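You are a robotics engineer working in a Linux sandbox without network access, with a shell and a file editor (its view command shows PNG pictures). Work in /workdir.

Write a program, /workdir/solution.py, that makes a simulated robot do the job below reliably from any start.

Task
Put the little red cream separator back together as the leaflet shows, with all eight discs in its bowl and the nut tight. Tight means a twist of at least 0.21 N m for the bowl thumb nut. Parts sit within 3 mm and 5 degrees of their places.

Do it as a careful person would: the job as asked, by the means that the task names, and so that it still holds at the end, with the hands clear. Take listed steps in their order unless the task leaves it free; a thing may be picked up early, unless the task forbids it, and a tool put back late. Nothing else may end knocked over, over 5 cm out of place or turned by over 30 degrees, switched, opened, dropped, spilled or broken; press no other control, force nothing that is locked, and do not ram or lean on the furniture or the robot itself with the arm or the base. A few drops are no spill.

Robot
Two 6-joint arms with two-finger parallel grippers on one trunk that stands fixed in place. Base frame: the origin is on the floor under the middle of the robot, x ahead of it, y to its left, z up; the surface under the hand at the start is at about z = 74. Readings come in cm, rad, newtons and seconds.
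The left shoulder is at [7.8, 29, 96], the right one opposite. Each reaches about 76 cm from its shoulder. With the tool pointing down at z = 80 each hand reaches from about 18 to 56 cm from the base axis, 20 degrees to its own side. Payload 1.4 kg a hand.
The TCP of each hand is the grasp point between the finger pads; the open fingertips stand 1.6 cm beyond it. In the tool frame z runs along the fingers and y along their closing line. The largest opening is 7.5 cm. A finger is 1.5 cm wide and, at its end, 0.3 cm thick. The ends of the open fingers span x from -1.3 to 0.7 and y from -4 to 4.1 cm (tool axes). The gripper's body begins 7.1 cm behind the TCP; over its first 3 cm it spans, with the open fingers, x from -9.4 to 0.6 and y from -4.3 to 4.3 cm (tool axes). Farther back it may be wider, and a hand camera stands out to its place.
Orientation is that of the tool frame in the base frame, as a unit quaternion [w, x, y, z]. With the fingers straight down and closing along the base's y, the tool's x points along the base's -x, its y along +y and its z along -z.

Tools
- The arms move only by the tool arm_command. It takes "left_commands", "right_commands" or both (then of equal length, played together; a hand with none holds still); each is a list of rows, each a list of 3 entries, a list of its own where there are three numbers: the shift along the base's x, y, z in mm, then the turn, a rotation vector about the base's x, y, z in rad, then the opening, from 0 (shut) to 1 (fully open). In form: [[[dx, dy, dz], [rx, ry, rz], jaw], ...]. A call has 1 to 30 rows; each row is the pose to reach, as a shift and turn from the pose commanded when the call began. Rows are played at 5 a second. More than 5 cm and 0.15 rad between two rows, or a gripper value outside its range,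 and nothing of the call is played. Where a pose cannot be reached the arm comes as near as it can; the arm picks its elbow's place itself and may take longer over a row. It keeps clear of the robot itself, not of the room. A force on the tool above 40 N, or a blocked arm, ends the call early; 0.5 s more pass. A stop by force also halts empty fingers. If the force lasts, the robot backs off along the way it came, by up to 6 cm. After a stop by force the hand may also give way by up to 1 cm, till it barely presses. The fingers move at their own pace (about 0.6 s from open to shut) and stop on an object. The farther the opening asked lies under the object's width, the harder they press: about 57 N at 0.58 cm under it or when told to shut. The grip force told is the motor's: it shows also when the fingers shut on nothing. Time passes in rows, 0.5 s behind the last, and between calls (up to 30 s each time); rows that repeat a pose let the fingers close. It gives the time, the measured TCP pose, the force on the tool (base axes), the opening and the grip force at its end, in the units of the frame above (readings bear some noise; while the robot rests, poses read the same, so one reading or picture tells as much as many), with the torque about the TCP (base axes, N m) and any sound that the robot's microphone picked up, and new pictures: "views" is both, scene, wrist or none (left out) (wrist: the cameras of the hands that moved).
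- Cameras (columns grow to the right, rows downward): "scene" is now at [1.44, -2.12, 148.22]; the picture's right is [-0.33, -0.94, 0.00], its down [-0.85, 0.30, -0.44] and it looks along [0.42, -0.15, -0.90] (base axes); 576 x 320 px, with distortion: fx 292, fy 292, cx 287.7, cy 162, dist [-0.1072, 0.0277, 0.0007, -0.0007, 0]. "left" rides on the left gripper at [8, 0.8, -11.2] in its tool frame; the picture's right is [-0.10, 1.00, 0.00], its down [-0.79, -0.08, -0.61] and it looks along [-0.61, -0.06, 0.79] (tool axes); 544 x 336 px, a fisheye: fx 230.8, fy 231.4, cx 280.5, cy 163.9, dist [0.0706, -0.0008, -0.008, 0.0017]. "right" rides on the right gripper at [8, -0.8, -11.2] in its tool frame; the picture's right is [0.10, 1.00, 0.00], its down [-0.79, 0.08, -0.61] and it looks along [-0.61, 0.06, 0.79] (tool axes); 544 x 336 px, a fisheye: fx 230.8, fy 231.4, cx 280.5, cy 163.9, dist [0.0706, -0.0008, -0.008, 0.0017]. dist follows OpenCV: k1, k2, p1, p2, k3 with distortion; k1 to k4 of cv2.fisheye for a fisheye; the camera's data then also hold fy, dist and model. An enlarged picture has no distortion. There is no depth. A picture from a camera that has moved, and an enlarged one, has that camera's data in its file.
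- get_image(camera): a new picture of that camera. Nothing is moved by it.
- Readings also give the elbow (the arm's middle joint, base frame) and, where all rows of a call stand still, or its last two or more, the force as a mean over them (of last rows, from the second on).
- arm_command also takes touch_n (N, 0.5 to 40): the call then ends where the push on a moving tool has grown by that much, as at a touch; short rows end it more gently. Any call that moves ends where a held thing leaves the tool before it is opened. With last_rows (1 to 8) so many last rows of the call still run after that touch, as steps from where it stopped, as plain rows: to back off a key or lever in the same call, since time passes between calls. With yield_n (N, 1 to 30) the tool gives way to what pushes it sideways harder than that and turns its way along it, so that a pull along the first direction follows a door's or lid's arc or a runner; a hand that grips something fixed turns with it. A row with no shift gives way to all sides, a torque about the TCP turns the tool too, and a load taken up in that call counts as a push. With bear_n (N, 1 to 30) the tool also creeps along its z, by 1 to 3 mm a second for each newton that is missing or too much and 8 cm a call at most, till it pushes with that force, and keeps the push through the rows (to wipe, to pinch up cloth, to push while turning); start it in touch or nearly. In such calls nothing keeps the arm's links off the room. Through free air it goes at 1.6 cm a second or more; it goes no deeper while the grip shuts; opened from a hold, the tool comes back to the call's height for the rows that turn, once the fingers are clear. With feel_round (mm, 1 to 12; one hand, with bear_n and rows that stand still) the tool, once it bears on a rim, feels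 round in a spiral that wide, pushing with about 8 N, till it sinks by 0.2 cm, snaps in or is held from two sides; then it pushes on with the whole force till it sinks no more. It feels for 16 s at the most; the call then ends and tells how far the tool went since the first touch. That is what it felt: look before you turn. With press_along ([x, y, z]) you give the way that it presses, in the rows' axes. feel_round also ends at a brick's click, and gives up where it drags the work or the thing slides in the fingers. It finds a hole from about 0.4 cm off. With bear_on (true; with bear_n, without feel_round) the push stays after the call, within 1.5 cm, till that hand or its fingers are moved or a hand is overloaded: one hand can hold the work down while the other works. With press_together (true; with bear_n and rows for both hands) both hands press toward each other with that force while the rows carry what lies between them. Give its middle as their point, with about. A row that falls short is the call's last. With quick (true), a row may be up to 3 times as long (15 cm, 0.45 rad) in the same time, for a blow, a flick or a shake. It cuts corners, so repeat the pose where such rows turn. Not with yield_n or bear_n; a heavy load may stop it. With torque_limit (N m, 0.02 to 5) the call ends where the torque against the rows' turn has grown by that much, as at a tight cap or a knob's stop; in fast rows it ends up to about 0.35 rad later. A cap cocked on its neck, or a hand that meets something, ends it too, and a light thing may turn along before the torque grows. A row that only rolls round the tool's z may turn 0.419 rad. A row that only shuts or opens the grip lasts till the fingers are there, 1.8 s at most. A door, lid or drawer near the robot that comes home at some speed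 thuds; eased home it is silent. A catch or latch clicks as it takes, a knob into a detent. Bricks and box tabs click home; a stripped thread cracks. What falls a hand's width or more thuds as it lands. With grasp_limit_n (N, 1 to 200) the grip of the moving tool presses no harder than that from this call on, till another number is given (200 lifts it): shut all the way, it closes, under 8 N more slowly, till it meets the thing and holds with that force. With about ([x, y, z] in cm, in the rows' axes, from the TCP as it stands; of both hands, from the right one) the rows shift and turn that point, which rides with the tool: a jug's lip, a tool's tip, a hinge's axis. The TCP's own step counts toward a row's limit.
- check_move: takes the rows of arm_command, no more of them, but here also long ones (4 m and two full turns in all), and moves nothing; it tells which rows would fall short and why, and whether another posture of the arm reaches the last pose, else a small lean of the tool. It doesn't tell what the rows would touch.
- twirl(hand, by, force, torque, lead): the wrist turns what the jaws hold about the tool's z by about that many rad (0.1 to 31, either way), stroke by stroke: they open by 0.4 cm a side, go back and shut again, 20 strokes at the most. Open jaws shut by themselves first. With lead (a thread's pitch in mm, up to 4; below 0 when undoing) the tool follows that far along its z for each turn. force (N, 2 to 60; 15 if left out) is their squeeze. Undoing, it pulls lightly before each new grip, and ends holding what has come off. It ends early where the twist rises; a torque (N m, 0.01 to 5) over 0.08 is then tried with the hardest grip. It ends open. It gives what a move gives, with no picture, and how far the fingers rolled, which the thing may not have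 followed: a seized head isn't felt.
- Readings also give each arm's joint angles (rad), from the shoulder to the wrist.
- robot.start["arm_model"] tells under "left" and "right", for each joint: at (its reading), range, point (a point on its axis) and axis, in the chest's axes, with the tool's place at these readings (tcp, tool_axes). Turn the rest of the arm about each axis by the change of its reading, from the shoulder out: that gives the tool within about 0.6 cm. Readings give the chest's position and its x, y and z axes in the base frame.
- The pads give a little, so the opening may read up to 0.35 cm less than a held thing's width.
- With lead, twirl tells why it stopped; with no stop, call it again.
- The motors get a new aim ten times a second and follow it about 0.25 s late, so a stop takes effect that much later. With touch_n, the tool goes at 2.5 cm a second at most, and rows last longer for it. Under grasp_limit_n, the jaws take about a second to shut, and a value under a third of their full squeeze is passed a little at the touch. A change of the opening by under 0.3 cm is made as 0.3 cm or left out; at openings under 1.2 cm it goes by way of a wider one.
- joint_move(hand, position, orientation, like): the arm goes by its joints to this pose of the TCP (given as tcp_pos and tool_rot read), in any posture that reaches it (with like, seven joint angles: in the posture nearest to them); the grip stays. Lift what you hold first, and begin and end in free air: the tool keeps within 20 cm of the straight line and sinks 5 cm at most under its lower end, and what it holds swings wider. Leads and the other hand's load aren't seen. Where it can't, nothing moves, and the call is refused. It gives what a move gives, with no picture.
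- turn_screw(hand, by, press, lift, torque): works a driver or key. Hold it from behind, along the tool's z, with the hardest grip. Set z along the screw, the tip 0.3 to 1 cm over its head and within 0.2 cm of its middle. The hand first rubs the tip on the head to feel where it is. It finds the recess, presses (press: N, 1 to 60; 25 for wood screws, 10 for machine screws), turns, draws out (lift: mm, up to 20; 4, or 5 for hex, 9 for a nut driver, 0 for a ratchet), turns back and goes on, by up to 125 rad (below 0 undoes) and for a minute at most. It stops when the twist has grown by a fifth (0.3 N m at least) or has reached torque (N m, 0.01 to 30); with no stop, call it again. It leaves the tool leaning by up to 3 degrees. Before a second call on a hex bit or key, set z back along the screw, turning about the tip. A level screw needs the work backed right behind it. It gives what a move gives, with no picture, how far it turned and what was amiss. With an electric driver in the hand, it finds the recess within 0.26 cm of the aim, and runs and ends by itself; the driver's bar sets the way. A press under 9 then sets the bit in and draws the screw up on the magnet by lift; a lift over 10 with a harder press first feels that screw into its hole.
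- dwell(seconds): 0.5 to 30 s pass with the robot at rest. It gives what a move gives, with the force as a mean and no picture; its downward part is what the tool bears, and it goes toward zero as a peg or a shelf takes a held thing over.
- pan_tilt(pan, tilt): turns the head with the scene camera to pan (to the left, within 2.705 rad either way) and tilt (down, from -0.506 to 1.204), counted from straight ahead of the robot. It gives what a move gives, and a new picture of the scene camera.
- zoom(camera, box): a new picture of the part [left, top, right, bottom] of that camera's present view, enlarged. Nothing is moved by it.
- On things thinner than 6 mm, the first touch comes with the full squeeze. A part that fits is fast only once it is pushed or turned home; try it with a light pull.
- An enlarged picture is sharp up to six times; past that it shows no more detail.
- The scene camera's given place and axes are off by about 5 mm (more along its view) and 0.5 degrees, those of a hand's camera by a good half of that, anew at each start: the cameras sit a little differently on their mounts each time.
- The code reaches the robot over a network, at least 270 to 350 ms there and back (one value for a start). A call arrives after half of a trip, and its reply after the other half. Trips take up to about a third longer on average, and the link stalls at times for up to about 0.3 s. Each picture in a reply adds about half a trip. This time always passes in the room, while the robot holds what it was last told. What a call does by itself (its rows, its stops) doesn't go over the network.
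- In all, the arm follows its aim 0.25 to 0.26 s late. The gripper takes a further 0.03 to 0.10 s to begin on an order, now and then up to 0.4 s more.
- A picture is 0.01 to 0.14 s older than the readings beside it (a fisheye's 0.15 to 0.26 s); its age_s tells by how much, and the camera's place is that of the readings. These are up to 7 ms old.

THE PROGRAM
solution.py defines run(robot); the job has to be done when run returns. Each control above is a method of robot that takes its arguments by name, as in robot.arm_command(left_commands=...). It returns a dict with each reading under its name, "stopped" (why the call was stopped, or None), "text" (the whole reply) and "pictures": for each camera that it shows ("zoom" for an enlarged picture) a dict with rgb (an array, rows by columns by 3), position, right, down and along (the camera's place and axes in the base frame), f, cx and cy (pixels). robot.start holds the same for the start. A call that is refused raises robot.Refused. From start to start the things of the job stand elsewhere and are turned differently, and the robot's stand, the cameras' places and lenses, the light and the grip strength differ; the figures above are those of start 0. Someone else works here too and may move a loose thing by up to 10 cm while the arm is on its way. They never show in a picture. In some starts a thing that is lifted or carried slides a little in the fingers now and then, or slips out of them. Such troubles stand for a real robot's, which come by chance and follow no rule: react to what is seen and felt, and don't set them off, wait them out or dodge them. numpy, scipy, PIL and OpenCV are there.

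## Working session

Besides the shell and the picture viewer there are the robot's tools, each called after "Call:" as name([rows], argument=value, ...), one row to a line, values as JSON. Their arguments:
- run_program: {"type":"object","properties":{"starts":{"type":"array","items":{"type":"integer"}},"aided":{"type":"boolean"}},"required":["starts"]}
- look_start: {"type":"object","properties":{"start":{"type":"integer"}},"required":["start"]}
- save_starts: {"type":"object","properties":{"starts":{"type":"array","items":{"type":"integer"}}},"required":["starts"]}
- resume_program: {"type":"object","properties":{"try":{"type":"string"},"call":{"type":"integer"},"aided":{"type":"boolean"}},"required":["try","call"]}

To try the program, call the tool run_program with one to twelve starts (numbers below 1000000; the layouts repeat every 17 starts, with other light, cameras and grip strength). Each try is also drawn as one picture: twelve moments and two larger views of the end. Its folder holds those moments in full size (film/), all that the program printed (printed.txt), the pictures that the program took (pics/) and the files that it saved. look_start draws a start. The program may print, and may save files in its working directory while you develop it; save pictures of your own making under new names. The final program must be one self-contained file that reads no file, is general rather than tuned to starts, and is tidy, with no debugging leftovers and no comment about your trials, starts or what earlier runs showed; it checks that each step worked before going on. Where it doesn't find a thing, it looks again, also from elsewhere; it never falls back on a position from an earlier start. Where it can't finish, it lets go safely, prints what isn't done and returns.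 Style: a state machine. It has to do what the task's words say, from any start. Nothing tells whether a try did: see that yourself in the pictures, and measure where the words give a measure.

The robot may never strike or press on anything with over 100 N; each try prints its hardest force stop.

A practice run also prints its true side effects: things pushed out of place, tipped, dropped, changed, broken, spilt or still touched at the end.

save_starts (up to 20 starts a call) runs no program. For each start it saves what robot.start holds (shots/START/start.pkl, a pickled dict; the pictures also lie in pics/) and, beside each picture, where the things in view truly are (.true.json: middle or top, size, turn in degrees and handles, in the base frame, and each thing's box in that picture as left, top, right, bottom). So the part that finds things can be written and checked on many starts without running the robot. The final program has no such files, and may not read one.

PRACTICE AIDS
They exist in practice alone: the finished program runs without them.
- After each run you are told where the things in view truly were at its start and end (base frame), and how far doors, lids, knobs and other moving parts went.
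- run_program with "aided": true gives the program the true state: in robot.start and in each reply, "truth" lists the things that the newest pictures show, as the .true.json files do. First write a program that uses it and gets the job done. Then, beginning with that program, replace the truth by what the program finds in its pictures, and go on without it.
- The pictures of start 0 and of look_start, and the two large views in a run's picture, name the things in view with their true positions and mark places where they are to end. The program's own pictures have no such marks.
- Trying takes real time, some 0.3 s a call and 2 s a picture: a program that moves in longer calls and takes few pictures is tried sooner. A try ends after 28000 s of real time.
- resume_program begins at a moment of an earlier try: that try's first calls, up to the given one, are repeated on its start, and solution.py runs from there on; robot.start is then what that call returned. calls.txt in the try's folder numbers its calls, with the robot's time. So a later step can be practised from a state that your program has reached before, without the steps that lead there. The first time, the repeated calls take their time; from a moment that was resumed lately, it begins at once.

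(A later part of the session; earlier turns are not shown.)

```bash
cd /workdir; cat dev/lg.sh; dev/lg.sh 033_start84 'step 1 ' | cut -c1-220 | head -120
```

```text
#!/bin/bash
# dev/lg.sh RUN [from-pattern] : compact log
sed -n "/${2:-.}/,\$p" /workdir/runs/$1/log.txt | grep -v 'travel None' | sed 's/-0\. /0 /g; s/-0\.\]/0]/g; s/\([0-9]\)\. /\1 /g; s/\([0-9]\)\.\]/\1]/g; s/\([ [(-]\)0\./\1./g; s/  */ /g; s/\[ /[/g; s/ \]/]/g' | cut -c1-190
== step 1 bowl ring left cost 7.0 tilt 40 at [60.92 16.06 75.9] lean 0
 [31 87s] approach fit(.69/192 [-.42 -.07 -.08] [.1 .2 .1]) T[-.79 .45 .02] t0 y-90.0
 [34 93s] descend [.09 -.12 .29] [-.1 -.3 -.3] F[0 1 1] g0
 [36 98s] at grip [.07 -.13 -.01] [-.1 -.1 0]
 [37 102s] closed 2.60 F[-11 0 1] g14
 [38 104s] lifted 2.60 F[-1 0 -1] g14
 [39] SOUND heard: thud
 [39] STOP stopped in row 8 (left hand): the held thing left the tool; the commanded pose is now the measured one
-> recover
 [39 106s] setback keeps slipping out of the fingers
-> look_around
 [43 116s] around True [58.34 16.4 76.04] 17.42 TRUE [57.6, 16.8, 75.9] t17
-> inspect
 [45 124s] inspect True [58.32 16.75 75.9] 16.62 TRUE [57.6, 16.8, 75.9] t17
== step 1 bowl ring left cost 6.2 tilt 30 at [58.36 16.72 75.73] lean 17
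 [47 137s] approach fit(.81/137 [.18 -.15 .13] [.2 -.4 .1]) T[-.77 .14 -.01] t17 y-97.0
 [52 147s] descend [-.04 -.05 .08] [.1 -.1 -.1] F[-1 1 3] g0
 [52 147s] at grip [-.04 -.05 .08] [.1 -.1 -.1]
 [53 150s] closed 5.80 F[0 0 1] g15
 [54] STOP stopped in row 6 (left hand): the held thing left the tool; the commanded pose is now the measured one
-> recover
 [54 153s] setback keeps slipping out of the fingers
-> recover
 [55 158s] setback keeps slipping out of the fingers
 [58 164s] tower fit(.78/273 [-.06 -.06 .01] [0 .1 0]) fit(.67/309 [-.01 -.01 0] [-.1 -.1 0])
 [58 164s] verify .48 1 [-.52 .5 .62] [-.1 -.3 0] T[6 21.84 -8.7] t13 y-96.0 z[74.9, 76.7]
 [60 168s] tower fit(.77/284 [-.06 .03 -.04] [0 .1 0]) fit(.66/309 [-.01 .01 0] [-.1 0 0])
 [60 168s] verify .48 1 [-.56 .53 .7] [-.2 -.3 0] T[6.05 21.8 -8.79] t13 y-96.0 z[74.9, 76.7]
 [60 168s] setback does not sit right
 [64 180s] calibrate right True 1
 [66 184s] calibrate right True 2
== step 1 bowl ring right cost 1.1 tilt 20 at [51.11 -4.97 84.43] lean 1
 [68 188s] approach fit(.45/116 [-.21 -.61 -.8] [-1.1 2.3 0]) T[6.18 22.19 -8.62] t13 y-96.0
 [73 199s] descend [.05 .02 .18] [-.1 -.2 -.1] F[1 1 0] g0
 [73 199s] at grip [.05 .02 .18] [-.1 -.2 -.1]
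 [74 204s] closed 2.13 F[2 2 3] g16
 [74 204s] setback can't be gripped
 [77 208s] tower fit(.70/392 [-.26 .42 .17] [.3 -.2 0]) fit(.63/291 [-.02 -.02 0] [.2 -.1 0])
 [77 208s] verify [0 .01 0] [-.1 0 0] T[5.53 22.3 -8.11] t13 y-96.0 z[74.9, 76.7]
 [79 212s] tower fit(.77/369 [.07 -.01 -.01] [0 0 -.1]) fit(.62/306 [.02 -.02 -.01] [.1 0 0])
 [79 212s] verify .45 3 [-.52 -.38 .49] [.1 -.5 0] T[6.06 22.68 -8.59] t13 y-96.0 z[74.9, 76.7]
 [79 212s] setback does not sit right
== step 1 bowl ring right cost 1.3 tilt 20 at [51.14 -5.88 84.21] lean 1
 [81 217s] approach fit(.42/179 [-.07 .01 -.1] [.2 0 0]) T[6.12 22.67 -8.49] t13 y-96.0
 [83 221s] descend [.07 -.07 .42] [.3 -.5 -.2] F[1 0 1] g0
 [84 223s] at grip [.04 .05 -.17] [0 .1 0]
 [85] STOP stopped in row 1 (right hand): the held thing left the tool; the commanded pose is now the measured one
-> recover
 [85 227s] setback keeps slipping out of the fingers
-> look_around
 [89 238s] around True [57.75 16.24 76.13] 12.56 TRUE [57.2, 16.8, 75.8] t13
-> inspect
 [91 245s] inspect True [57.94 16.56 75.8] 13.10 TRUE [57.2, 16.8, 75.8] t13
== step 1 bowl ring left cost 3.5 tilt 35 at [57.98 16.55 75.63] lean 13
 [93 257s] approach fit(.84/102 [.01 -.07 -.01] [.3 .2 0]) T[-.74 .29 0] t13 y-96.0
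 [96 263s] descend [-.13 .02 .02] [0 .4 -.2] F[0 -1 1] g0
 [97 265s] at grip [.07 -.04 -.07] [-.2 -.2 -.1]
 [98 267s] closed 5.82 F[0 0 1] g16
 [99] STOP stopped in row 5 (left hand): the held thing left the tool; the commanded pose is now the measured one
-> recover
 [99 269s] setback keeps slipping out of the fingers
-> recover
 [100 275s] setback keeps slipping out of the fingers
 [103 280s] tower fit(.83/161 [0 .02 0] [0 .1 0]) fit(.66/295 [.04 .02 -.01] [-.1 0 0])
 [103 280s] verify .48 1 [-.51 .51 .58] [-.1 -.2 0] T[6.14 21.8 -8.68] t13 y-98.0 z[74.9, 76.7]
 [105 285s] tower fit(.88/107 [.03 -.04 .01] [0 0 0]) fit(.61/255 [.03 0 0] [0 0 0])
 [105 285s] verify .43 0 [.07 .12 -.08] [-1.9 1.9 0] T[5.55 22.18 -8.01] t13 y-98.0 z[74.9, 76.7]
 [105 285s] setback does not sit right
-> nudge
 [105 285s] nudge left 35.00 [.77 .64 0]
 [107 289s] tower fit(.72/322 [.04 .09 -.03] [0 -.1 .2]) fit(.61/260 [.02 .03 0] [-.1 0 0])
 [111 297s] descend [-.16 .02 -.07] [0 .1 -.2] F[1 0 2] g0
 [112 299s] closed 6.06 [-.13 .04 -.12] [0 .2 -.1] F[1 -2 2] g55
 [124 313s] tower fit(.73/271 [.01 -.01 -.02] [.1 0 0]) fit(.64/298 [0 -.02 -.01] [0 0 0])
 [124 313s] verify .42 0 [-.26 .36 .24] [1.8 1.3 0] T[5.88 21.94 -8.34] t13 y-98.0 z[74.9, 76.7]
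 [126 317s] tower fit(.82/183 [-.02 -.04 .01] [0 0 0]) fit(.66/303 [-.01 -.02 0] [-.1 0 0])
 [126 317s] verify .43 1 [-.43 .59 .54] [-.1 -.1 0] T[6.05 21.71 -8.65] t13 y-98.0 z[74.9, 76.7]
 [126 317s] setback does not sit right
== step 1 bowl ring right cost 1.2 tilt 20 at [51.25 -4.91 84.27] lean 0
 [130 334s] approach fit(.42/179 [-.17 -.87 -.16] [.5 -.5 0]) T[6.22 22.52 -8.49] t13 y-98.0
 [132 338s] descend [-.07 .03 .07] [.3 -.3 .4] F[-6 -2 -1] g0
 [132 338s] at grip [-.07 .03 .07] [.3 -.3 .4]
 [133 343s] closed 2.13 F[0 0 2] g16
 [133 343s] setback can't be gripped
FAILURE the bowl ring can't be gripped
END separator stand [51.0, -5.0, 79.4] t0 y-90.0; bowl base [11.8, -55.9, 103.2] t1 y108.0; bowl ring [57.3, 16.8, 75.8] t13 y-98.0; cone disc [37.0, 8.5, 76.7] t0 y-90.0; cone disc [37.0, 1
END separator stand [51.0, -5.0, 79.4] t0 y-90.0; bowl base [11.8, -55.9, 103.2] t1 y108.0; bowl ring [57.3, 16.8, 75.8] t13 y-98.0; cone disc [37.0, 8.5, 76.7] t0 y-90.0; cone disc [37.0, 1
END separator stand [51.0, -5.0, 79.4] t0 y-90.0; bowl base [11.8, -55.9, 103.2] t1 y108.0; bowl ring [57.3, 16.8, 75.8] t13 y-98.0; cone disc [37.0, 8.5, 76.7] t0 y-90.0; cone disc [37.0, 1
FAILURE the bowl ring can't be gripped
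```

```bash
cd /workdir; sed -n 1,420p dev/src/g_job.py
```

```text
# ---------------------------------------------------------------- the job

MOST_SETBACKS = 12      # for each step
AWKWARD = 4.5           # cost of a plan over which a part is rather set down for the other arm
HOPELESS = 25.0         # and over which a fallen part is rather turned over between the hands


class Failure(Exception):
    """The job can't go on."""


def lined_up(T, target, keep_bearing=False):
    """The target, turned about its axis to be nearest to the pose unless its bearing matters."""
    return target if keep_bearing else pose(target[:3, 3], swing(T[:3, 2], target[:3, 2]) @ T[:3, :3])


def load_of(part, plan):
    """The part in the frame of the tool that has just gripped it."""
    slip = apply(inverse(plan.arm.tool) @ part.T @ plan.hold, plan.contact) - plan.contact
    return Body(part.pieces, pose(slip * [1, 0, 1]) @ inverse(plan.hold))


class Job:
    """A state machine: each state is a method that returns the next state."""

    def __init__(self, robot):
        self.robot = robot
        self.world = World(robot)
        self.steps = list(STEPS)
        self.arm = self.part = self.plan = None
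        self.load = None            # the held part, in the tool frame
        self.setbacks, self.failed_plans, self.grip_higher = 0, [], 0.0
        self.lost_at = None         # where a lost part was last known to be
        self.stroke = None          # tool poses round the nut
        self.turned = None          # how far the nut has been turned since it was put on
        self.nut_resists = False

    def note(self, *what): pass

    @property
    def step(self):
        return self.steps[0]

    @property
    def grip(self):
        return self.plan.grip

    @property
    def support(self):
        return self.world.of_kind(self.step.on)[0]

    @property
    def held(self):
        pieces = self.load.pieces
        if self.part.kind is RING and self.arm.width < 5.4:     # it is squashed between the fingers
            across, squash = self.plan.hold[:3, 1], 1 - (self.arm.width + 0.15) / (2 * RING.shape.radius)
            pieces = [(RING.shape, pose(rotation=np.eye(3) - squash * np.outer(across, across)))]
        return Body(pieces, self.arm.tool @ self.load.T)

    def candidates(self):
        return [part for part in self.world.of_kind(self.step.kind) if not part.seated]

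    def seat(self, height=0.0):
        """Where the part of this step belongs, or a pose that much higher."""
        seat = self.support.T @ pose(UP * (self.step.height + height))
        if self.step.bearing is not None:
            seat = seat @ spin(yaw_of(self.world.stand.T) + self.step.bearing - yaw_of(seat))
        return seat

    def seat_for(self, T, height=0.0):
        """The same, turned as the part at this pose best goes there."""
        return lined_up(T, self.seat(height), self.step.bearing is not None)

    def tool_over_seat(self, height):
        return self.seat_for(self.held.T, height) @ inverse(self.load.T)

    def off_seat(self):
        """The twist by which the part lies off its seat."""
        return twist_to(self.seat_for(self.part.T), self.part.T)

    def sits(self):
        return np.all(sizes(self.off_seat()) < (0.3, self.step.play, self.step.lean * DEG))

    def clear_height(self):
        """Height over the seat at which the part passes over the tower."""
        return max(part.top for part in self.world.tower) - self.seat()[2, 3] + 1.2

    def lowest(self):
        """How near over its seat the held part is brought; the fingertips that reach under the ring stay clear."""
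        under = self.held.position[2] - apply(self.arm.tool, finger_points(self.arm.width))[:, 2].min()
        return self.step.drop + (max(under, 0) if self.part.kind is RING else 0)

    def can_insert(self):
        """Tells whether the hand, as it now holds the part, has reach and room at the seat."""
        world, arm = self.world, self.arm
        tools = np.array([self.tool_over_seat(height) for height in (self.lowest(), self.step.mouth + 0.8)])
        gaps = np.minimum(hand_clearance(world, arm, tools, arm.width, world.tower),
                          clearance(world, apply_all(tools, finger_points(arm.width))) + 0.3)
        self.note("room", gaps.round(2), arm.joints_for(tools)[1].round(2))
        return gaps.min() > -0.2 and arm.joints_for(tools)[1].min() > -0.03

    def grips(self, plan=None):
        """Tells by the opening whether the fingers are shut on the part."""
        width, grip = (plan.arm.width, plan.grip) if plan else (self.arm.width, self.grip)
        return 2.35 < width < 5.95 if self.part.kind is RING else -0.45 < width - grip.width < 0.25

    def grip_pose(self):
        """The tool's pose at the part, with the fingertips clear of what lies under the part."""
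        goal = self.part.T @ self.plan.hold
        floor = floor_under(self.part) - 0.1
        if self.world.on_tower(self.part):
            floor = min(self.seat()[2, 3], self.part.bottom) + 0.12
        return raised(goal, max(floor - lowest_tip(goal, self.grip.width), 0) + self.grip_higher)

    def delivery(self, grip):
        """The pose to which the hand brings the part of this step, and how far it comes down to that."""
        lowest = self.step.drop + (grip.depth - grip.height) * (self.step.kind is RING)
        return self.seat(lowest), self.clear_height() - lowest + 0.5

    def plan_for(self, part, target, rise, keep_bearing):
        """The better of the two arms' ways to take the part to the target, or None."""
        plans = [best_plan(self.world, arm, part, target, rise, keep_bearing, self.failed_plans)
                 for arm in self.world.arms]
        return min(filter(None, plans), key=lambda plan: plan.cost + (plan.arm is not self.arm), default=None)

    def plan_to_seat(self, part):
        return self.plan_for(part, *self.delivery(grip_for(part)), self.step.bearing is not None)

    def plan_to_pass_on(self, direct_cost):
        """A plan to set the part down where the other arm gets at it well, if that is the better way."""
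        part, places = self.part, free_places(self.world, self.part)
        if not places or part.holder or part.kind is PLUG or len(part.pieces) > 1 or self.world.on_tower(part):
            return None
        moved = Part(part.kind, pose(places[0]))
        first, second = self.plan_for(part, moved.T, pick_rise(moved), False), self.plan_to_seat(moved)
        if first and second and max(first.cost, second.cost + 2.5) < direct_cost:
            return replace(first, to_seat=False)
        return None

    def plan_to_give(self):
        """A plan to pick a fallen part up and hold it out to the other hand, or None."""
        plans = [best_giving(self.world, arm, self.part, *self.delivery(GRIPS[self.part.kind]), self.failed_plans)
                 for arm in self.world.arms]
        return min(filter(None, plans), key=lambda plan: plan.cost, default=None)

    def setback(self, what):
        """Counts an attempt at this step that has failed."""
        self.note("setback", what)
        self.setbacks += 1
        if self.setbacks >= MOST_SETBACKS:
            raise Failure(f"the {self.step.kind.name} {what}")

    # ------------------------------------------------------------ moves

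    def travel(self, arm, goal, **options):
        if arm.move(route(self.world, arm, goal, self.load if arm is self.arm else None), **options):
            raise Blocked

    def rise(self, height):
        self.arm.move([(raised(self.arm.tool, height), True, BRISK)])

    def park(self, arm):
        if np.linalg.norm((arm.tool - arm.parked())[:3, 3]) > 3:
            self.travel(arm, arm.parked())

    def take_over(self, arm):
        """Makes this arm the one that works."""
        for other in self.world.arms:
            if other is not arm:
                self.arm = other
                self.park(other)
        self.arm = arm
        if not arm.calibrated:
            self.calibrate(arm)

    def overlook(self, aside, back, turned, tilt):
        """Brings the hand high over the table, short of a point beside the stand, and turns it inward (degrees)."""
        arm, side = self.arm, np.sign(self.arm.turret[1])
        height = max(body.top for body in self.world.bodies()) + 10
        way = (self.world.stand.position + [0, side * aside, 0] - arm.turret) * [1, 1, 0]
        place = arm.turret * [1, 1, 0] + unit(way) * min(np.linalg.norm(way) - back, 44) + UP * min(height, 102)
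        heading = np.arctan2(way[1], way[0]) - side * turned * DEG
        arm.move(route(self.world, arm, pose(place, tool_axes(heading, tilt * DEG))), FULL_OPENING)

    def calibrate(self, arm):
        """Looks at the table from a few sides to learn the arm's errors."""
        fingers_found, views = False, 0
        for view in ((22, 8, 25, 15), (5, 9, -20, 25), (15, 14, 0, 20), (10, 5, 10, 30), (30, 10, 0, 20)):
            self.overlook(*view)
            fingers_found = fingers_found or arm.find_fingers()
            views += fingers_found and self.world.locate_camera(arm.look_round())
            self.note("calibrate", arm.side, fingers_found, views)
            if views == 2:
                arm.calibrated = True
                return
        raise Failure(f"the {arm.side} hand's camera can't find its bearings")

    def look_at(self, part):
        """A close picture of the part's place from the hand that best gets there, or None."""
        view = best_view(self.world, part, self.setbacks)
        if not view:
            return None
        arm, tool = view
        self.take_over(arm)
        self.travel(arm, tool, opening=FULL_OPENING)
        reach = part.kind.shape.radius + 3.5
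        return arm.look(np.vstack([part.points(), part.middle + Lathe.revolve((reach, 0), HEADINGS)]))

    def receive(self, plan):
        """The other hand comes and grips the part that is held out.  Returns the part in its tool frame, or None."""
        world, taker, part = self.world, plan.arm, Part(self.part.kind, self.held.T)
        world.belief.renew(part, spread(0.3, 3 * DEG), self.arm.camera_rates(part.position))
        self.travel(taker, backed(part.T @ plan.hold, STAND_OFF), opening=plan.grip.opening)
        for back in (3.0, 0.0):
            picture = taker.look(part.points())
            fit = world.observe(picture, part, tries=5)
            self.note("receive", picture, fit)
            if fit.support < part.good_fit:
                return None
            for _ in range(2):
                if taker.move([(backed(part.T @ plan.hold, back), True, SLOW)]):
                    return None
        self.note("at grip", twist_to(part.T @ plan.hold, taker.tool))
        taker.set_opening(0, 2, grasp_limit_n=plan.grip.force)
        self.note("closed", taker.width)
        return load_of(part, plan) if self.grips(plan) else None

    def lower(self, height, speed):
        """Lowers the held part to a height over its seat; the soft arm limits the push.  Returns the height reached."""
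        self.arm.move([(self.tool_over_seat(height), True, speed)], free=False)
        self.note("descend", height, twist_to(self.tool_over_seat(0), self.arm.tool))
        return (self.held.position - self.seat()[:3, 3])[2]

    def slide_in(self, bar):
        """Slides a part that has landed on a rim a little to all sides, till it sinks.  Returns the height reached."""
        arm, tool = self.arm, self.tool_over_seat(-0.1)
        outward = unit((tool[:3, 3] - arm.turret) * [1, 1, 0])
        for angle in (180, 90, 180, 270, 0):
            arm.move([(pose(turn(UP * angle * DEG) @ outward * 0.5) @ tool, True, 0.25)], free=False)
            height = (self.held.position - self.seat()[:3, 3])[2]
            self.note("slide", angle, height, twist_to(self.tool_over_seat(0), arm.tool))
            if height < bar:
                return self.lower(-self.step.push, SLOW)
        return height

    @staticmethod
    def let_go(arm, opening, rise):
        """Opens the hand and draws it up."""
        arm.set_opening(opening, 2)
        arm.move([(raised(arm.tool, 1.5), True, SLOW), (raised(arm.tool, rise), True, BRISK)])

    # ------------------------------------------------------------ measurements

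    def measure_tower(self, body):
        """Measures the tower in a picture that holds the body, too.  Returns the picture and whether it was seen."""
        rim = self.world.rim
        crown = rim.points()
        picture = self.arm.look(np.vstack([body.points(), crown[crown[:, 2] > rim.top - 0.5]]))
        marks = dict.fromkeys([rim, self.support, self.world.tower[-1]])
        fits = [self.world.observe(picture, mark, [body]) for mark in marks]
        self.note("tower", fits)
        return picture, any(fit.support > GOOD_FIT for fit in fits)

    def measure_load(self, picture):
        """Measures how the part sits in the fingers; it may have swung round between them.  Returns if it was seen."""
        arm, held, good_fit = self.arm, self.held, self.part.good_fit
        pivot, screens = apply(arm.tool, self.plan.contact), self.world.screens(picture, [held])

        def fitted(angle, scale):
            body = Body(held.pieces, motion(np.r_[0, 0, 0, angle * arm.tool[:3, 1]], pivot) @ held.T)
            prior = spread(np.array([0.2, 0.04, 0.2]) * scale, np.array([1, 3, 1]) * scale * DEG, arm.tool[:3, :3])
            fit = match(picture, [body], screens, pivot, prior, tries=3)
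            return fit, Body(held.pieces, motion(fit.twist, pivot) @ body.T)

        fit, body = fitted(0, 1)
        if fit.support < 0.5:
            swings = np.arange(-90, 91, 15) * DEG if self.part.kind.tumbles else [0]
            options = [(fit, body)] + [fitted(angle, 3) for angle in swings]
            fit, body = max(options, key=lambda option: option[0].support > good_fit and
                            coverage(picture, option[1], screens)[0] - 0.05 * sizes(twist_to(held.T, option[1].T))[2])
        if fit.support > good_fit:
            self.load.T = inverse(arm.tool) @ body.T
        self.note("measure", picture, fit, twist_to(held.T, body.T))
        return fit.support > good_fit

    def measure_held(self):
        """Measures the tower and the held part.  Returns for each whether it was seen."""
        if not self.grips():
            raise Slipped
        picture, tower_seen = self.measure_tower(self.held)
        return tower_seen, self.measure_load(picture)

    def measure_placed(self, depth=0.0):
        """Measures the part that was let go, so deep under its seat or higher.  Returns whether it was seen."""
        world, part = self.world, self.part
        part.T = expected = lined_up(part.T, self.seat(-depth))
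        middle = part.middle
        if part in world.parts:
            world.take_out(part)
        picture, _ = self.measure_tower(part)
        world.parts.append(part)

        def fit_at(guess, scale):
            part.T = guess
            noise = spread(np.array([0.12, 0.12, 0.2]) * scale, [2 * DEG * scale, 2 * DEG * scale, part.kind.turns])
            world.belief.renew(part, noise, self.support.rates(part.position))
            return world.fit(picture, part, tries=3)

        def likely(fit):
            """Lower down or in another colour, it would be the part beneath."""
            body = Body(part.pieces, motion(fit.twist, part.middle) @ part.T)
            share = picture.coloured(picture.project(body.surface(picture.eye)), part.kind.colour).mean()
            return (fit.support > GOOD_FIT and (share > 0.3 or body.lean < 8 * DEG)
                    and -(1.0 if part.kind is NUT else self.step.play) < (body.middle - middle)[2] < self.step.mouth + 1)

        stuck = [raised(expected, height) for height in np.arange(0, self.step.mouth + 0.7, 1.2)]
        if part.kind in (RING, NUT, FLOAT):
            stuck += [pose(middle - Body(part.pieces, T).middle) @ T
                      for T in part.kind.attitudes() if 0.3 < T[2, 2] < 1]
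        for scale, guesses in ((1, [expected]), (1, [raised(expected, 0.3)]), (3, stuck)):
            fits = [(fit.support, k) for k, guess in enumerate(guesses) for fit in [fit_at(guess, scale)[2]]
                    if likely(fit)]
            if fits:
                world.take_in(picture, *fit_at(guesses[max(fits)[1]], scale))
                break
        else:
            part.T = expected
        self.note("verify", picture, sorted(fits)[-1:], self.off_seat())
        return bool(fits)

    # ------------------------------------------------------------ states: finding the parts

    def survey(self):
        world = self.world
        for arm in world.arms:
            arm.move([(arm.parked(), False, FAST)])
        for pan in (0.0, 0.6, -0.7):
            for _, guess in search(world.head.aim(pan, 1.0), STAND, pose((45, 0, MAT)), (30, 55), 2):
                centre = guess[:3, 3]
                pictures = [world.head.look(centre + [1, 0, 1], 60)]
                world.admit(world.sightings(pictures[0], STAND, centre, (6, 6), False))
                if world.parts:
                    world.stand.seated, world.leaflet = True, Body(LEAFLET, world.stand.T)
                    pictures += [world.head.look(centre + [ahead, aside, 1], 60)
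                                 for ahead in (-8, 9) for aside in (25, -30)]
                    complete = world.find_in(pictures, centre, (28, 60))
                    for part in world.parts:
                        part.sure |= bool(part.lean < 15 * DEG)
                    return self.choose if complete else self.look_elsewhere
        raise Failure("the stand is not found")

    def inspect(self):
        """Looks from close by which way up the part lies."""
        picture = self.look_at(self.part)
        found = picture and self.world.identify(picture, self.part)
        self.note("inspect", picture, found, *[(part.middle, part.lean / DEG) for part in self.world.parts[-1:]])
        if not found:
            self.setback("is not where it seemed to be")
        return self.choose if found else self.look_around

    def look_around(self):
        """Looks for a lost part near its last place, with the scene camera and then from close by."""
        world, kind = self.world, self.part.kind
        if self.part in world.parts:
            world.take_out(self.part)
            world.doubts.append(self.part.middle)
        if self.part.sure or self.lost_at is None:
            self.lost_at = self.part.middle * [1, 1, 0] + UP * MAT
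        self.turned = None
        self.park(self.arm)
        picture = world.head.look(self.lost_at, 50)
        found = world.find_in([picture], self.lost_at, (14, 14))
        self.note("around", picture, found, *[(part.middle, part.lean / DEG) for part in world.parts[-1:]])
        if not found and kind.tumbles:
            picture = self.look_at(Part(kind, pose(self.lost_at)))
            found = picture and world.find_in([picture], self.lost_at, (8, 8))
            self.note("near", picture, found, *[(part.middle, part.lean / DEG) for part in world.parts[-1:]])
        return self.choose if found else self.look_elsewhere

    def look_elsewhere(self):
        """Searches the whole table with the scene camera."""
        world = self.world
        for arm in world.arms:
            self.park(arm)
        for offset in ((-14, 34), (14, 34), (-14, -42), (12, -42), (-14, 0), (14, 0), (0, 58), (0, -64)):
            centre = world.stand.position + (*offset, 1)
            picture = world.head.look(centre, 60)
            self.note("elsewhere", picture, [kind.name for kind in world.missing()])
            if world.find_in([picture], centre, (20, 30)):
                return self.choose
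        return self.look_closely

    def look_closely(self):
        """Looks with the hand cameras into the places that are hidden from the scene camera."""
        world = self.world
        for arm in world.arms:
            self.take_over(arm)
            for view in ((18, 0, 40, 25), (38, 8, 0, 25)):
                self.overlook(*view)
                pictures = [arm.look_round(), arm.enlarged((172, 100), 100), arm.enlarged((372, 100), 100)]
                self.note("closely", pictures[0], [kind.name for kind in world.missing()])
                if world.find_in(pictures, arm.tool[:3, 3] * [1, 1, 0] + [8, 0, MAT], (24, 28)):
                    return self.choose
        if not (self.candidates() or world.doubts):
            raise Failure(f"the {self.step.kind.name} is not found")
        world.doubts = []
        return self.choose

    def look_for_tower(self):
        """The tower is not under the hand; someone may have moved it."""
        self.setback("can't be lined up, for the separator is not seen")
        self.park(self.arm)
        found = self.world.find_tower()
        self.note("tower found", found, self.world.stand.position)
        return self.carry if found else self.put_back

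    # ------------------------------------------------------------ states: taking a part to its seat

    def choose(self):
```

```bash
cd /workdir; sed -n 420,840p dev/src/g_job.py
```

```text
    def choose(self):
        """Picks the part, the arm and the grip for the next step."""
        if not self.steps:
            return self.finish
        if not self.candidates():
            return self.look_elsewhere
        for self.part in sorted(self.candidates(), key=lambda part: level_distance(part.position, self.seat()[:3, 3])):
            if not (self.part.sure or self.world.on_tower(self.part)):
                return self.inspect
            plan = self.plan_to_seat(self.part)
            if not plan or plan.cost > AWKWARD:
                plan = self.plan_to_pass_on(plan.cost if plan else np.inf) or plan
            if self.part.lean > 40 * DEG and (not plan or plan.cost > HOPELESS):
                plan = self.plan_to_give() or plan
            if plan:
                self.plan = plan
                needed = self.world.arms if plan.target is None else [plan.arm]
                unready = [arm for arm in needed if not arm.calibrated]
                self.take_over(unready[0] if unready else plan.arm)
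                return self.choose if unready else self.approach
        self.setback("can't be brought to its place by either arm")
        return self.look_around

    def approach(self):
        """Brings the open hand over the part and measures where that is."""
        world, arm, part = self.world, self.arm, self.part
        self.travel(arm, raised(part.T @ self.plan.hold, pick_rise(part)), opening=self.grip.opening)
        picture = arm.look(part.points())
        fit = world.observe(picture, part, tries=3)
        if fit.support < part.good_fit:
            world.belief.loosen(part, world.resting_spread(part, True))
            fit = world.observe(picture, part, tries=5)
        self.note("approach", picture, fit)
        if fit.support < part.good_fit:
            self.setback("is not where it was")
            self.failed_plans.append(self.plan)
            return self.verify if world.on_tower(part) else self.look_around
        return self.grasp

    def grasp(self):
        world, arm, part, grip = self.world, self.arm, self.part, self.grip
        goal = self.grip_pose()
        high, low = [pose((part.axis if grip.wall else UP) * height) @ part.T @ self.plan.hold
                     for height in (pick_rise(part) - 0.5, over_grip(part, grip) + grip.depth + 0.4)]
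        if arm.move([(high, True, BRISK), (low, True, BRISK)]):
            raise Blocked
        arm.settle(low, (0.2, 0.6))
        arm.move([(goal, True, 0.8)], free=False)
        self.note("descend", twist_to(goal, arm.tool))
        if arm.tool[2, 3] - goal[2, 3] < 0.7:
            arm.settle(goal, (0.12, 0.2), 2)
            if grip.press:
                arm.move([(raised(goal, -grip.press), True, SLOW)], free=False)
            self.note("at grip", twist_to(goal, arm.tool))
            arm.set_opening(0, 2, grasp_limit_n=grip.force)
            self.note("closed", arm.width)
            if self.grips():
                return self.lift
            self.grip_higher += 0.15 if arm.width > grip.width else -0.1
        self.setback("can't be gripped")
        self.failed_plans.append(self.plan)
        self.let_go(arm, grip.opening, pick_rise(part))
        world.belief.loosen(part, world.resting_spread(part, True))
        part.doubt()
        return self.verify if world.on_tower(part) else self.choose

    def lift(self):
        world, arm, part = self.world, self.arm, self.part
        world.take_out(part)
        self.load = load_of(part, self.plan)
        nearly_seated = np.all(sizes(self.off_seat()) < (0.7, self.step.mouth + 0.3, 10 * DEG))
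        arm.move([(raised(arm.tool, 0.8 if nearly_seated else pick_rise(part)), True, 1.0)])
        self.note("lifted", arm.width)
        if not self.grips():
            raise Slipped
        return self.aim if nearly_seated else self.carry

    def hand_over(self):
        """The hand holds a fallen part out, and the other hand takes it the right way up."""
        world, giver, kind, opening = self.world, self.arm, self.part.kind, self.grip.opening
        seen = self.measure_load(giver.look(self.held.points()))
        exchange = seen and best_exchange(world, giver, self.load, kind, *self.delivery(GRIPS[kind]))
        if not exchange:
            self.setback("can't be turned over")
            return self.put_back
        offer, plan = exchange
        self.note("offer", offer[:3, 3], offer[:3, 2], plan.cost, angle_between(plan.hold[:3, 2], -UP) / DEG)
        self.travel(giver, offer)
        world.bracing, load = {giver: (giver.tool, giver.width)}, None
        with contextlib.suppress(Blocked, Slipped, self.robot.Refused):
            load = self.receive(plan)
        if load:
            self.arm, self.plan, self.load = plan.arm, plan, load
        leaver, world.bracing = world.other_arm(self.arm), {self.arm: (self.arm.tool, self.arm.width)}
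        try:
            leaver.set_opening(max(opening, plan.grip.opening), 2)
            leaver.move([(backed(leaver.tool, STAND_OFF), True, 1.0)])
            self.park(leaver)
        finally:
            world.bracing = {}
        if not load:
            self.setback("can't be passed from hand to hand")
        return self.carry if load and plan.cost < np.inf else self.put_back

    def carry(self):
        if self.plan.target is None:
            return self.hand_over
        if not self.plan.to_seat:
            self.part.T = self.plan.target
            return self.put_back
        self.travel(self.arm, self.seat_for(self.plan.target, self.clear_height()) @ inverse(self.load.T))
        return self.align

    def align(self):
        """Lines the part up with its seat and brings it to just over the seat's mouth."""
        seen = self.measure_held()
        if not all(seen):
            self.rise(2.0)
            seen = self.measure_held()
        if not seen[0]:
            return self.look_for_tower
        if not (seen[1] and self.can_insert()):
            self.setback("is not held fit for its seat")
            if not seen[1]:
                self.part.doubt()
            return self.put_back
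        self.arm.move([(self.tool_over_seat(self.clear_height() - 0.3), True, SLOW),
                       (self.tool_over_seat(self.step.mouth + 0.8), True, 1.0)])
        return self.aim

    def aim(self):
        height = self.step.mouth + 0.8
        for _ in range(3):
            self.measure_held()
            if not self.can_insert():
                self.setback("sits badly in the fingers")
                return self.put_back
            level, _, askew = sizes(twist_to(self.held.T, self.seat_for(self.held.T, height)))
            self.arm.settle(self.tool_over_seat(height), (0.07, 0.35))
            self.note("aim", level, askew / DEG, twist_to(self.held.T, self.seat_for(self.held.T, height)))
            if level < 0.4 and askew < 3 * DEG:
                break
        return self.insert

    def insert(self):
        """Lowers the part.  Where it lands on a rim, it is lifted and aimed anew."""
        step = self.step
        if step.drop:
            stages = [(self.lowest(), self.lowest() + (0.9 if step.kind is RING else 0.55))]
        else:
            stages = [(-step.push, np.clip(step.mouth / 2, 0.35, 0.6))]
        if step.mouth - 1.1 > stages[0][0] + 0.5:
            stages.insert(0, (step.mouth - 1.1, step.mouth - 0.5))
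        for (height, bar), speed in zip(stages, (SLOW, 1.0)):
            reached = self.lower(height, speed)
            if reached > bar and step.kind.shape.radius > 5:
                reached = self.slide_in(bar)
            if reached > bar or step.kind is NUT and level_distance(self.held.position, self.seat()[:3, 3]) > 0.14:
                self.setback("does not go onto its seat")
                self.arm.move([(self.tool_over_seat(max(step.mouth, reached) + 0.8), True, SLOW)])
                return self.aim
        if step.kind is RING:
            self.arm.settle(self.tool_over_seat(height), (0.1, 0.2), 2)
            self.note("settled", twist_to(self.tool_over_seat(0), self.arm.tool))
        return self.release

    def release(self):
        self.part.T, self.load = self.held.T, None
        rise = self.clear_height() + 0.5 - self.off_seat()[2]
        self.let_go(self.arm, self.grip.opening, max(rise, pick_rise(self.part)))
        return self.verify

    def verify(self):
        """Looks whether the part sits on its seat; if not, it is taken up again."""
        seen = self.measure_placed()
        if not (seen and self.sits()):
            self.rise(2.5)
            seen = self.measure_placed()
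        if not seen:
            self.setback("is not seen on its seat")
            return self.look_around
        if not self.sits():
            self.setback("does not sit right")
            part, centred = self.part, np.all(sizes(self.off_seat()) < (0.5, 1.5, 7 * DEG))
            if centred and part.kind is NUT and self.off_seat()[2] < -0.5:      # upside down, it slides over the thread
                part.T = part.T @ pose(UP * NUT.shape.height, turn([np.pi, 0, 0]))
            return self.nudge if centred and part.kind is RING else self.choose
        return self.brace if self.part.kind is NUT else self.next_step

    def nudge(self):
        """The ring has caught on the edge of its step: the fingers shut on the flange under it and so push it home."""
        best = best_nudge(self.world, self.part, self.seat(), self.setbacks)
        if not best:
            return self.choose
        arm, hold = best
        self.note("nudge", arm.side, angle_between(hold[:3, 2], -UP) / DEG, hold[:3, 1] @ self.seat()[:3, :3].T)
        self.take_over(arm)
        self.travel(arm, raised(self.seat() @ hold, 3.5), opening=NUDGE.opening)
        if self.measure_tower(self.part)[1]:
            arm.settle(raised(self.seat() @ hold, 1.5), (0.1, 0.5))
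            arm.move([(self.seat() @ hold, True, SLOW)], free=False)
            self.note("descend", twist_to(self.seat() @ hold, arm.tool))
            arm.set_opening(0, 2, grasp_limit_n=NUDGE.force)
            self.note("closed", arm.width, twist_to(self.seat() @ hold, arm.tool))
            self.let_go(arm, NUDGE.opening, self.clear_height() + 0.5)
        return self.verify

    def next_step(self):
        self.part.seated = True
        self.setbacks, self.failed_plans, self.grip_higher, self.turned = 0, [], 0.0, None
        self.world.doubts, self.lost_at = [], None
        self.steps.pop(0)
        return self.choose

    # ------------------------------------------------------------ states: tightening the nut

    def nut_frame(self):
        """The pose of the nut for which the fingers are set; they cover it all along the thread."""
        return self.seat(0.2 - THREAD)

    def brace(self):
        """One hand takes hold of the hood, for the bowl spins freely on its spindle."""
        world, hood = self.world, self.world.of_kind(HOOD)[0]
        self.turned = self.turned or 0.0
        best = best_brace(world, hood, self.nut_frame(), world.tower + [self.part])
        if not best:
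            raise Failure("the hands can't get at the bowl to tighten the nut")
        arm, hold, turner = best
        self.note("brace", arm.side, angle_between(hold[:3, 2], -UP) / DEG)
        if not turner.calibrated:
            self.take_over(turner)
        self.take_over(arm)
        for height in (5.0, 2.0):
            self.travel(arm, raised(hood.T @ hold, height), opening=FULL_OPENING)
            picture = arm.look(np.vstack([hood.points(), self.part.points(), raised(hood.T, -3)[:3, 3]]))
            fits = [world.observe(picture, part, tries=3) for part in (world.stand, hood)]
            self.note("hover", picture, fits)
            if max(fit.support for fit in fits) < GOOD_FIT:
                self.setback("can't be tightened, for the bowl is not seen")
                self.park(arm)
                world.find_tower()
                return self.brace
        arm.move([(hood.T @ hold, True, 0.8)])
        arm.settle(hood.T @ hold, (0.08, 0.3))
        self.note("at grip", twist_to(hood.T @ hold, arm.tool))
        arm.set_opening(0, 2, grasp_limit_n=30)
        self.note("closed", arm.width, twist_to(hood.T @ hold, arm.tool))
        if abs(arm.width - GRIPS[HOOD].width) > 0.45:
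            self.setback("can't be tightened, for the bowl is not held")
            self.let_go(arm, FULL_OPENING, 5.0)
            return self.brace
        arm.move([(raised(hood.T @ hold, -1.0), True, SLOW)], free=False)
        self.note("descend", twist_to(hood.T @ hold, arm.tool))
        world.bracing, self.arm = {arm: (arm.tool, arm.width)}, turner
        self.stroke = best_stroke(world, turner, self.nut_frame(), world.tower + [self.part])[1]
        if self.stroke is None:
            raise Blocked
        self.note("stroke", turner.side, len(self.stroke), angle_between(self.stroke[0][:3, 2], -UP) / DEG)
        return self.reach_nut

    def leave_bowl(self):
        """Both hands let go, the one at the nut first."""
        self.let_go(self.arm, self.grip.opening, 4.0)
        self.arm.move(route(self.world, self.arm, self.arm.parked()))
        (self.arm,), self.world.bracing = self.world.bracing, {}
        self.arm.move([(self.arm.tool, True, SLOW)], free=False)
        self.let_go(self.arm, FULL_OPENING, 7.0)

    def reach_nut(self):
        """The other hand comes over the nut and looks how far it has run down."""
        self.travel(self.arm, raised(self.nut_frame() @ self.stroke[0], 3.5), opening=self.grip.opening)
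        seen = self.measure_placed(-self.off_seat()[2])
        depth = -self.off_seat()[2]
        self.note("turns", self.turned / TURN, depth)
        if self.turned > 4 * TURN and depth < 0.15 or self.turned < TURN and not seen:
            self.setback("does not take the thread")
            self.leave_bowl()
            self.turned = None
            return self.choose
        if self.turned > 12 * TURN:
            self.setback("does not get tight")
        return self.tighten if self.nut_resists or self.turned > 8.5 * TURN else self.screw

    def twist(self, angle, force, torque, speed):
        """Turns the nut stroke by stroke, clockwise for an angle over 0.  Returns whether it met the torque."""
        arm, goal, sense = self.arm, self.turned + angle, int(np.sign(angle))
        tools = self.nut_frame() @ self.stroke[::sense]
        while (goal - self.turned) * sense > 15 * DEG:
            arm.move([(tools[0], True, 0.8)])
            arm.settle(tools[0], (0.12, 0.25), 2)
            arm.set_opening(0, 2, grasp_limit_n=force)
            self.note("closed", arm.width, arm.torque)
            if not self.grips():
                raise Slipped
            for piece in [tools] if speed == FAST else np.array_split(tools[1:], len(tools) // 2):
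                legs = [(raised(tool, -0.5), True, speed) for tool in piece]
                stopped = arm.move(legs, free=False, torque_limit=torque) or ""
                resists = "torque" in stopped or sense * arm.torque[2] > torque + FRICTION
                self.note("twist", arm.width, arm.torque, twist_to(piece[-1], arm.tool))
                if stopped or resists:
                    break
            reached = int(np.argmin([sizes(twist_to(arm.tool, tool))[2] for tool in tools]))
            self.turned += sense * reached * (HEADINGS[1] - HEADINGS[0])
            arm.set_opening(self.grip.opening, 2)
            arm.move([(tool, True, FAST) for tool in tools[reached::-1]])
            if resists:
                return True
            if stopped:
                raise Blocked
        return False

    def screw(self):
        """Runs the nut down the thread."""
        self.nut_resists = self.twist(2 * TURN, 25, 0.18, FAST)
        return self.reach_nut

    def tighten(self):
        """Turns slowly with the hardest grip.  The nut is tight when it resists twice at the same place."""
        self.nut_resists = self.twist(TURN / 2, 60, TIGHT, 1.0)
        place = self.turned
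        if not (self.nut_resists and self.twist(TURN / 8, 60, TIGHT, 1.0) and self.turned - place < 35 * DEG):
            return self.reach_nut
        if self.turned < 4 * TURN and self.off_seat()[2] > -0.35:
            return self.unscrew
        self.leave_bowl()
        return self.next_step

    def unscrew(self):
        """The nut has jammed at the top of the thread: it is turned back to let it start anew."""
        self.setback("jams on the thread")
        self.twist(-self.turned - TURN / 2, 60, 2 * TIGHT, FAST)
        self.turned, self.nut_resists = 0.0, False
        return self.reach_nut

    # ------------------------------------------------------------ states: troubles and the end

    def recover(self):
        """The part has slipped out of the fingers, unless it has only given way in them."""
        self.setback("keeps slipping out of the fingers")
        if self.world.bracing:
            self.nut_resists = self.turned > 4 * TURN
            self.let_go(self.arm, self.grip.opening, 3.5)
            return self.reach_nut
        if self.load:
            if self.grips():
                return self.carry
            if self.world.on_tower(self.held):
                return self.release
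            self.part.T, self.load = self.held.T, None
        self.let_go(self.arm, self.grip.opening, 2.0)
        return self.look_around

    def back_off(self):
        """The arm has met something or its own limits."""
        self.setback("can't be reached")
        if not self.plan:
            return self.choose if self.world.parts else self.survey
        if self.world.bracing:
            self.leave_bowl()
        self.rise(3.0)
        if self.turned is not None:
            return self.brace
        if self.load:
            return self.put_back if self.setbacks % 4 == 0 else self.carry
        self.failed_plans.append(self.plan)
        return self.choose

    def put_back(self):
        """Sets the held part down at its place or, if it can't rest there as it is held, on a free one."""
        world, arm, part = self.world, self.arm, self.part
        touched = world.holders_at(part.position) + world.tower * world.on_tower(part)
        if not (part.sure and part.lean < 15 * DEG
                and pose_costs(world, arm, part.T @ inverse(self.load.T), 3.0, arm.width, touched) < 20):
            part.T = resting_pose(world, arm, part, self.load)
            part.doubt()
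        goal = part.T @ inverse(self.load.T)
        goal = raised(goal, max(floor_under(part) - 0.1 - lowest_tip(goal, arm.width), 0))
        arm.move(route(world, arm, raised(goal, pick_rise(part)), self.load))
        arm.settle(raised(goal, pick_rise(part)), (0.1, 0.4))
        arm.move([(goal, True, SLOW)], free=False)
        self.load = None
        self.let_go(arm, self.grip.opening, pick_rise(part))
        world.put_down(part)
        self.failed_plans.append(self.plan)
        return self.choose

    def finish(self):
        for arm in self.world.arms:
            self.arm = arm
            self.park(arm)

    def give_up(self, reason):
        """Lets go of everything safely and tells what is left to do."""
        for needed, action in ((self.world.bracing, self.leave_bowl), (self.load, self.put_back),
                               (self.world.parts, self.finish)):
            if needed:
                with contextlib.suppress(Blocked, Slipped, self.robot.Refused):
                    action()
        print(f"Stopped: {reason}.  Not done:", ", ".join(step.kind.name for step in self.steps))


def run(robot):
    job = Job(robot)
    state = job.survey
    while state:
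        try:
            state = state()
        except Slipped:
            state = job.recover
        except (Blocked, robot.Refused):
            state = job.back_off if job.steps else None
        except Failure as failure:
            state = job.give_up(failure)
```

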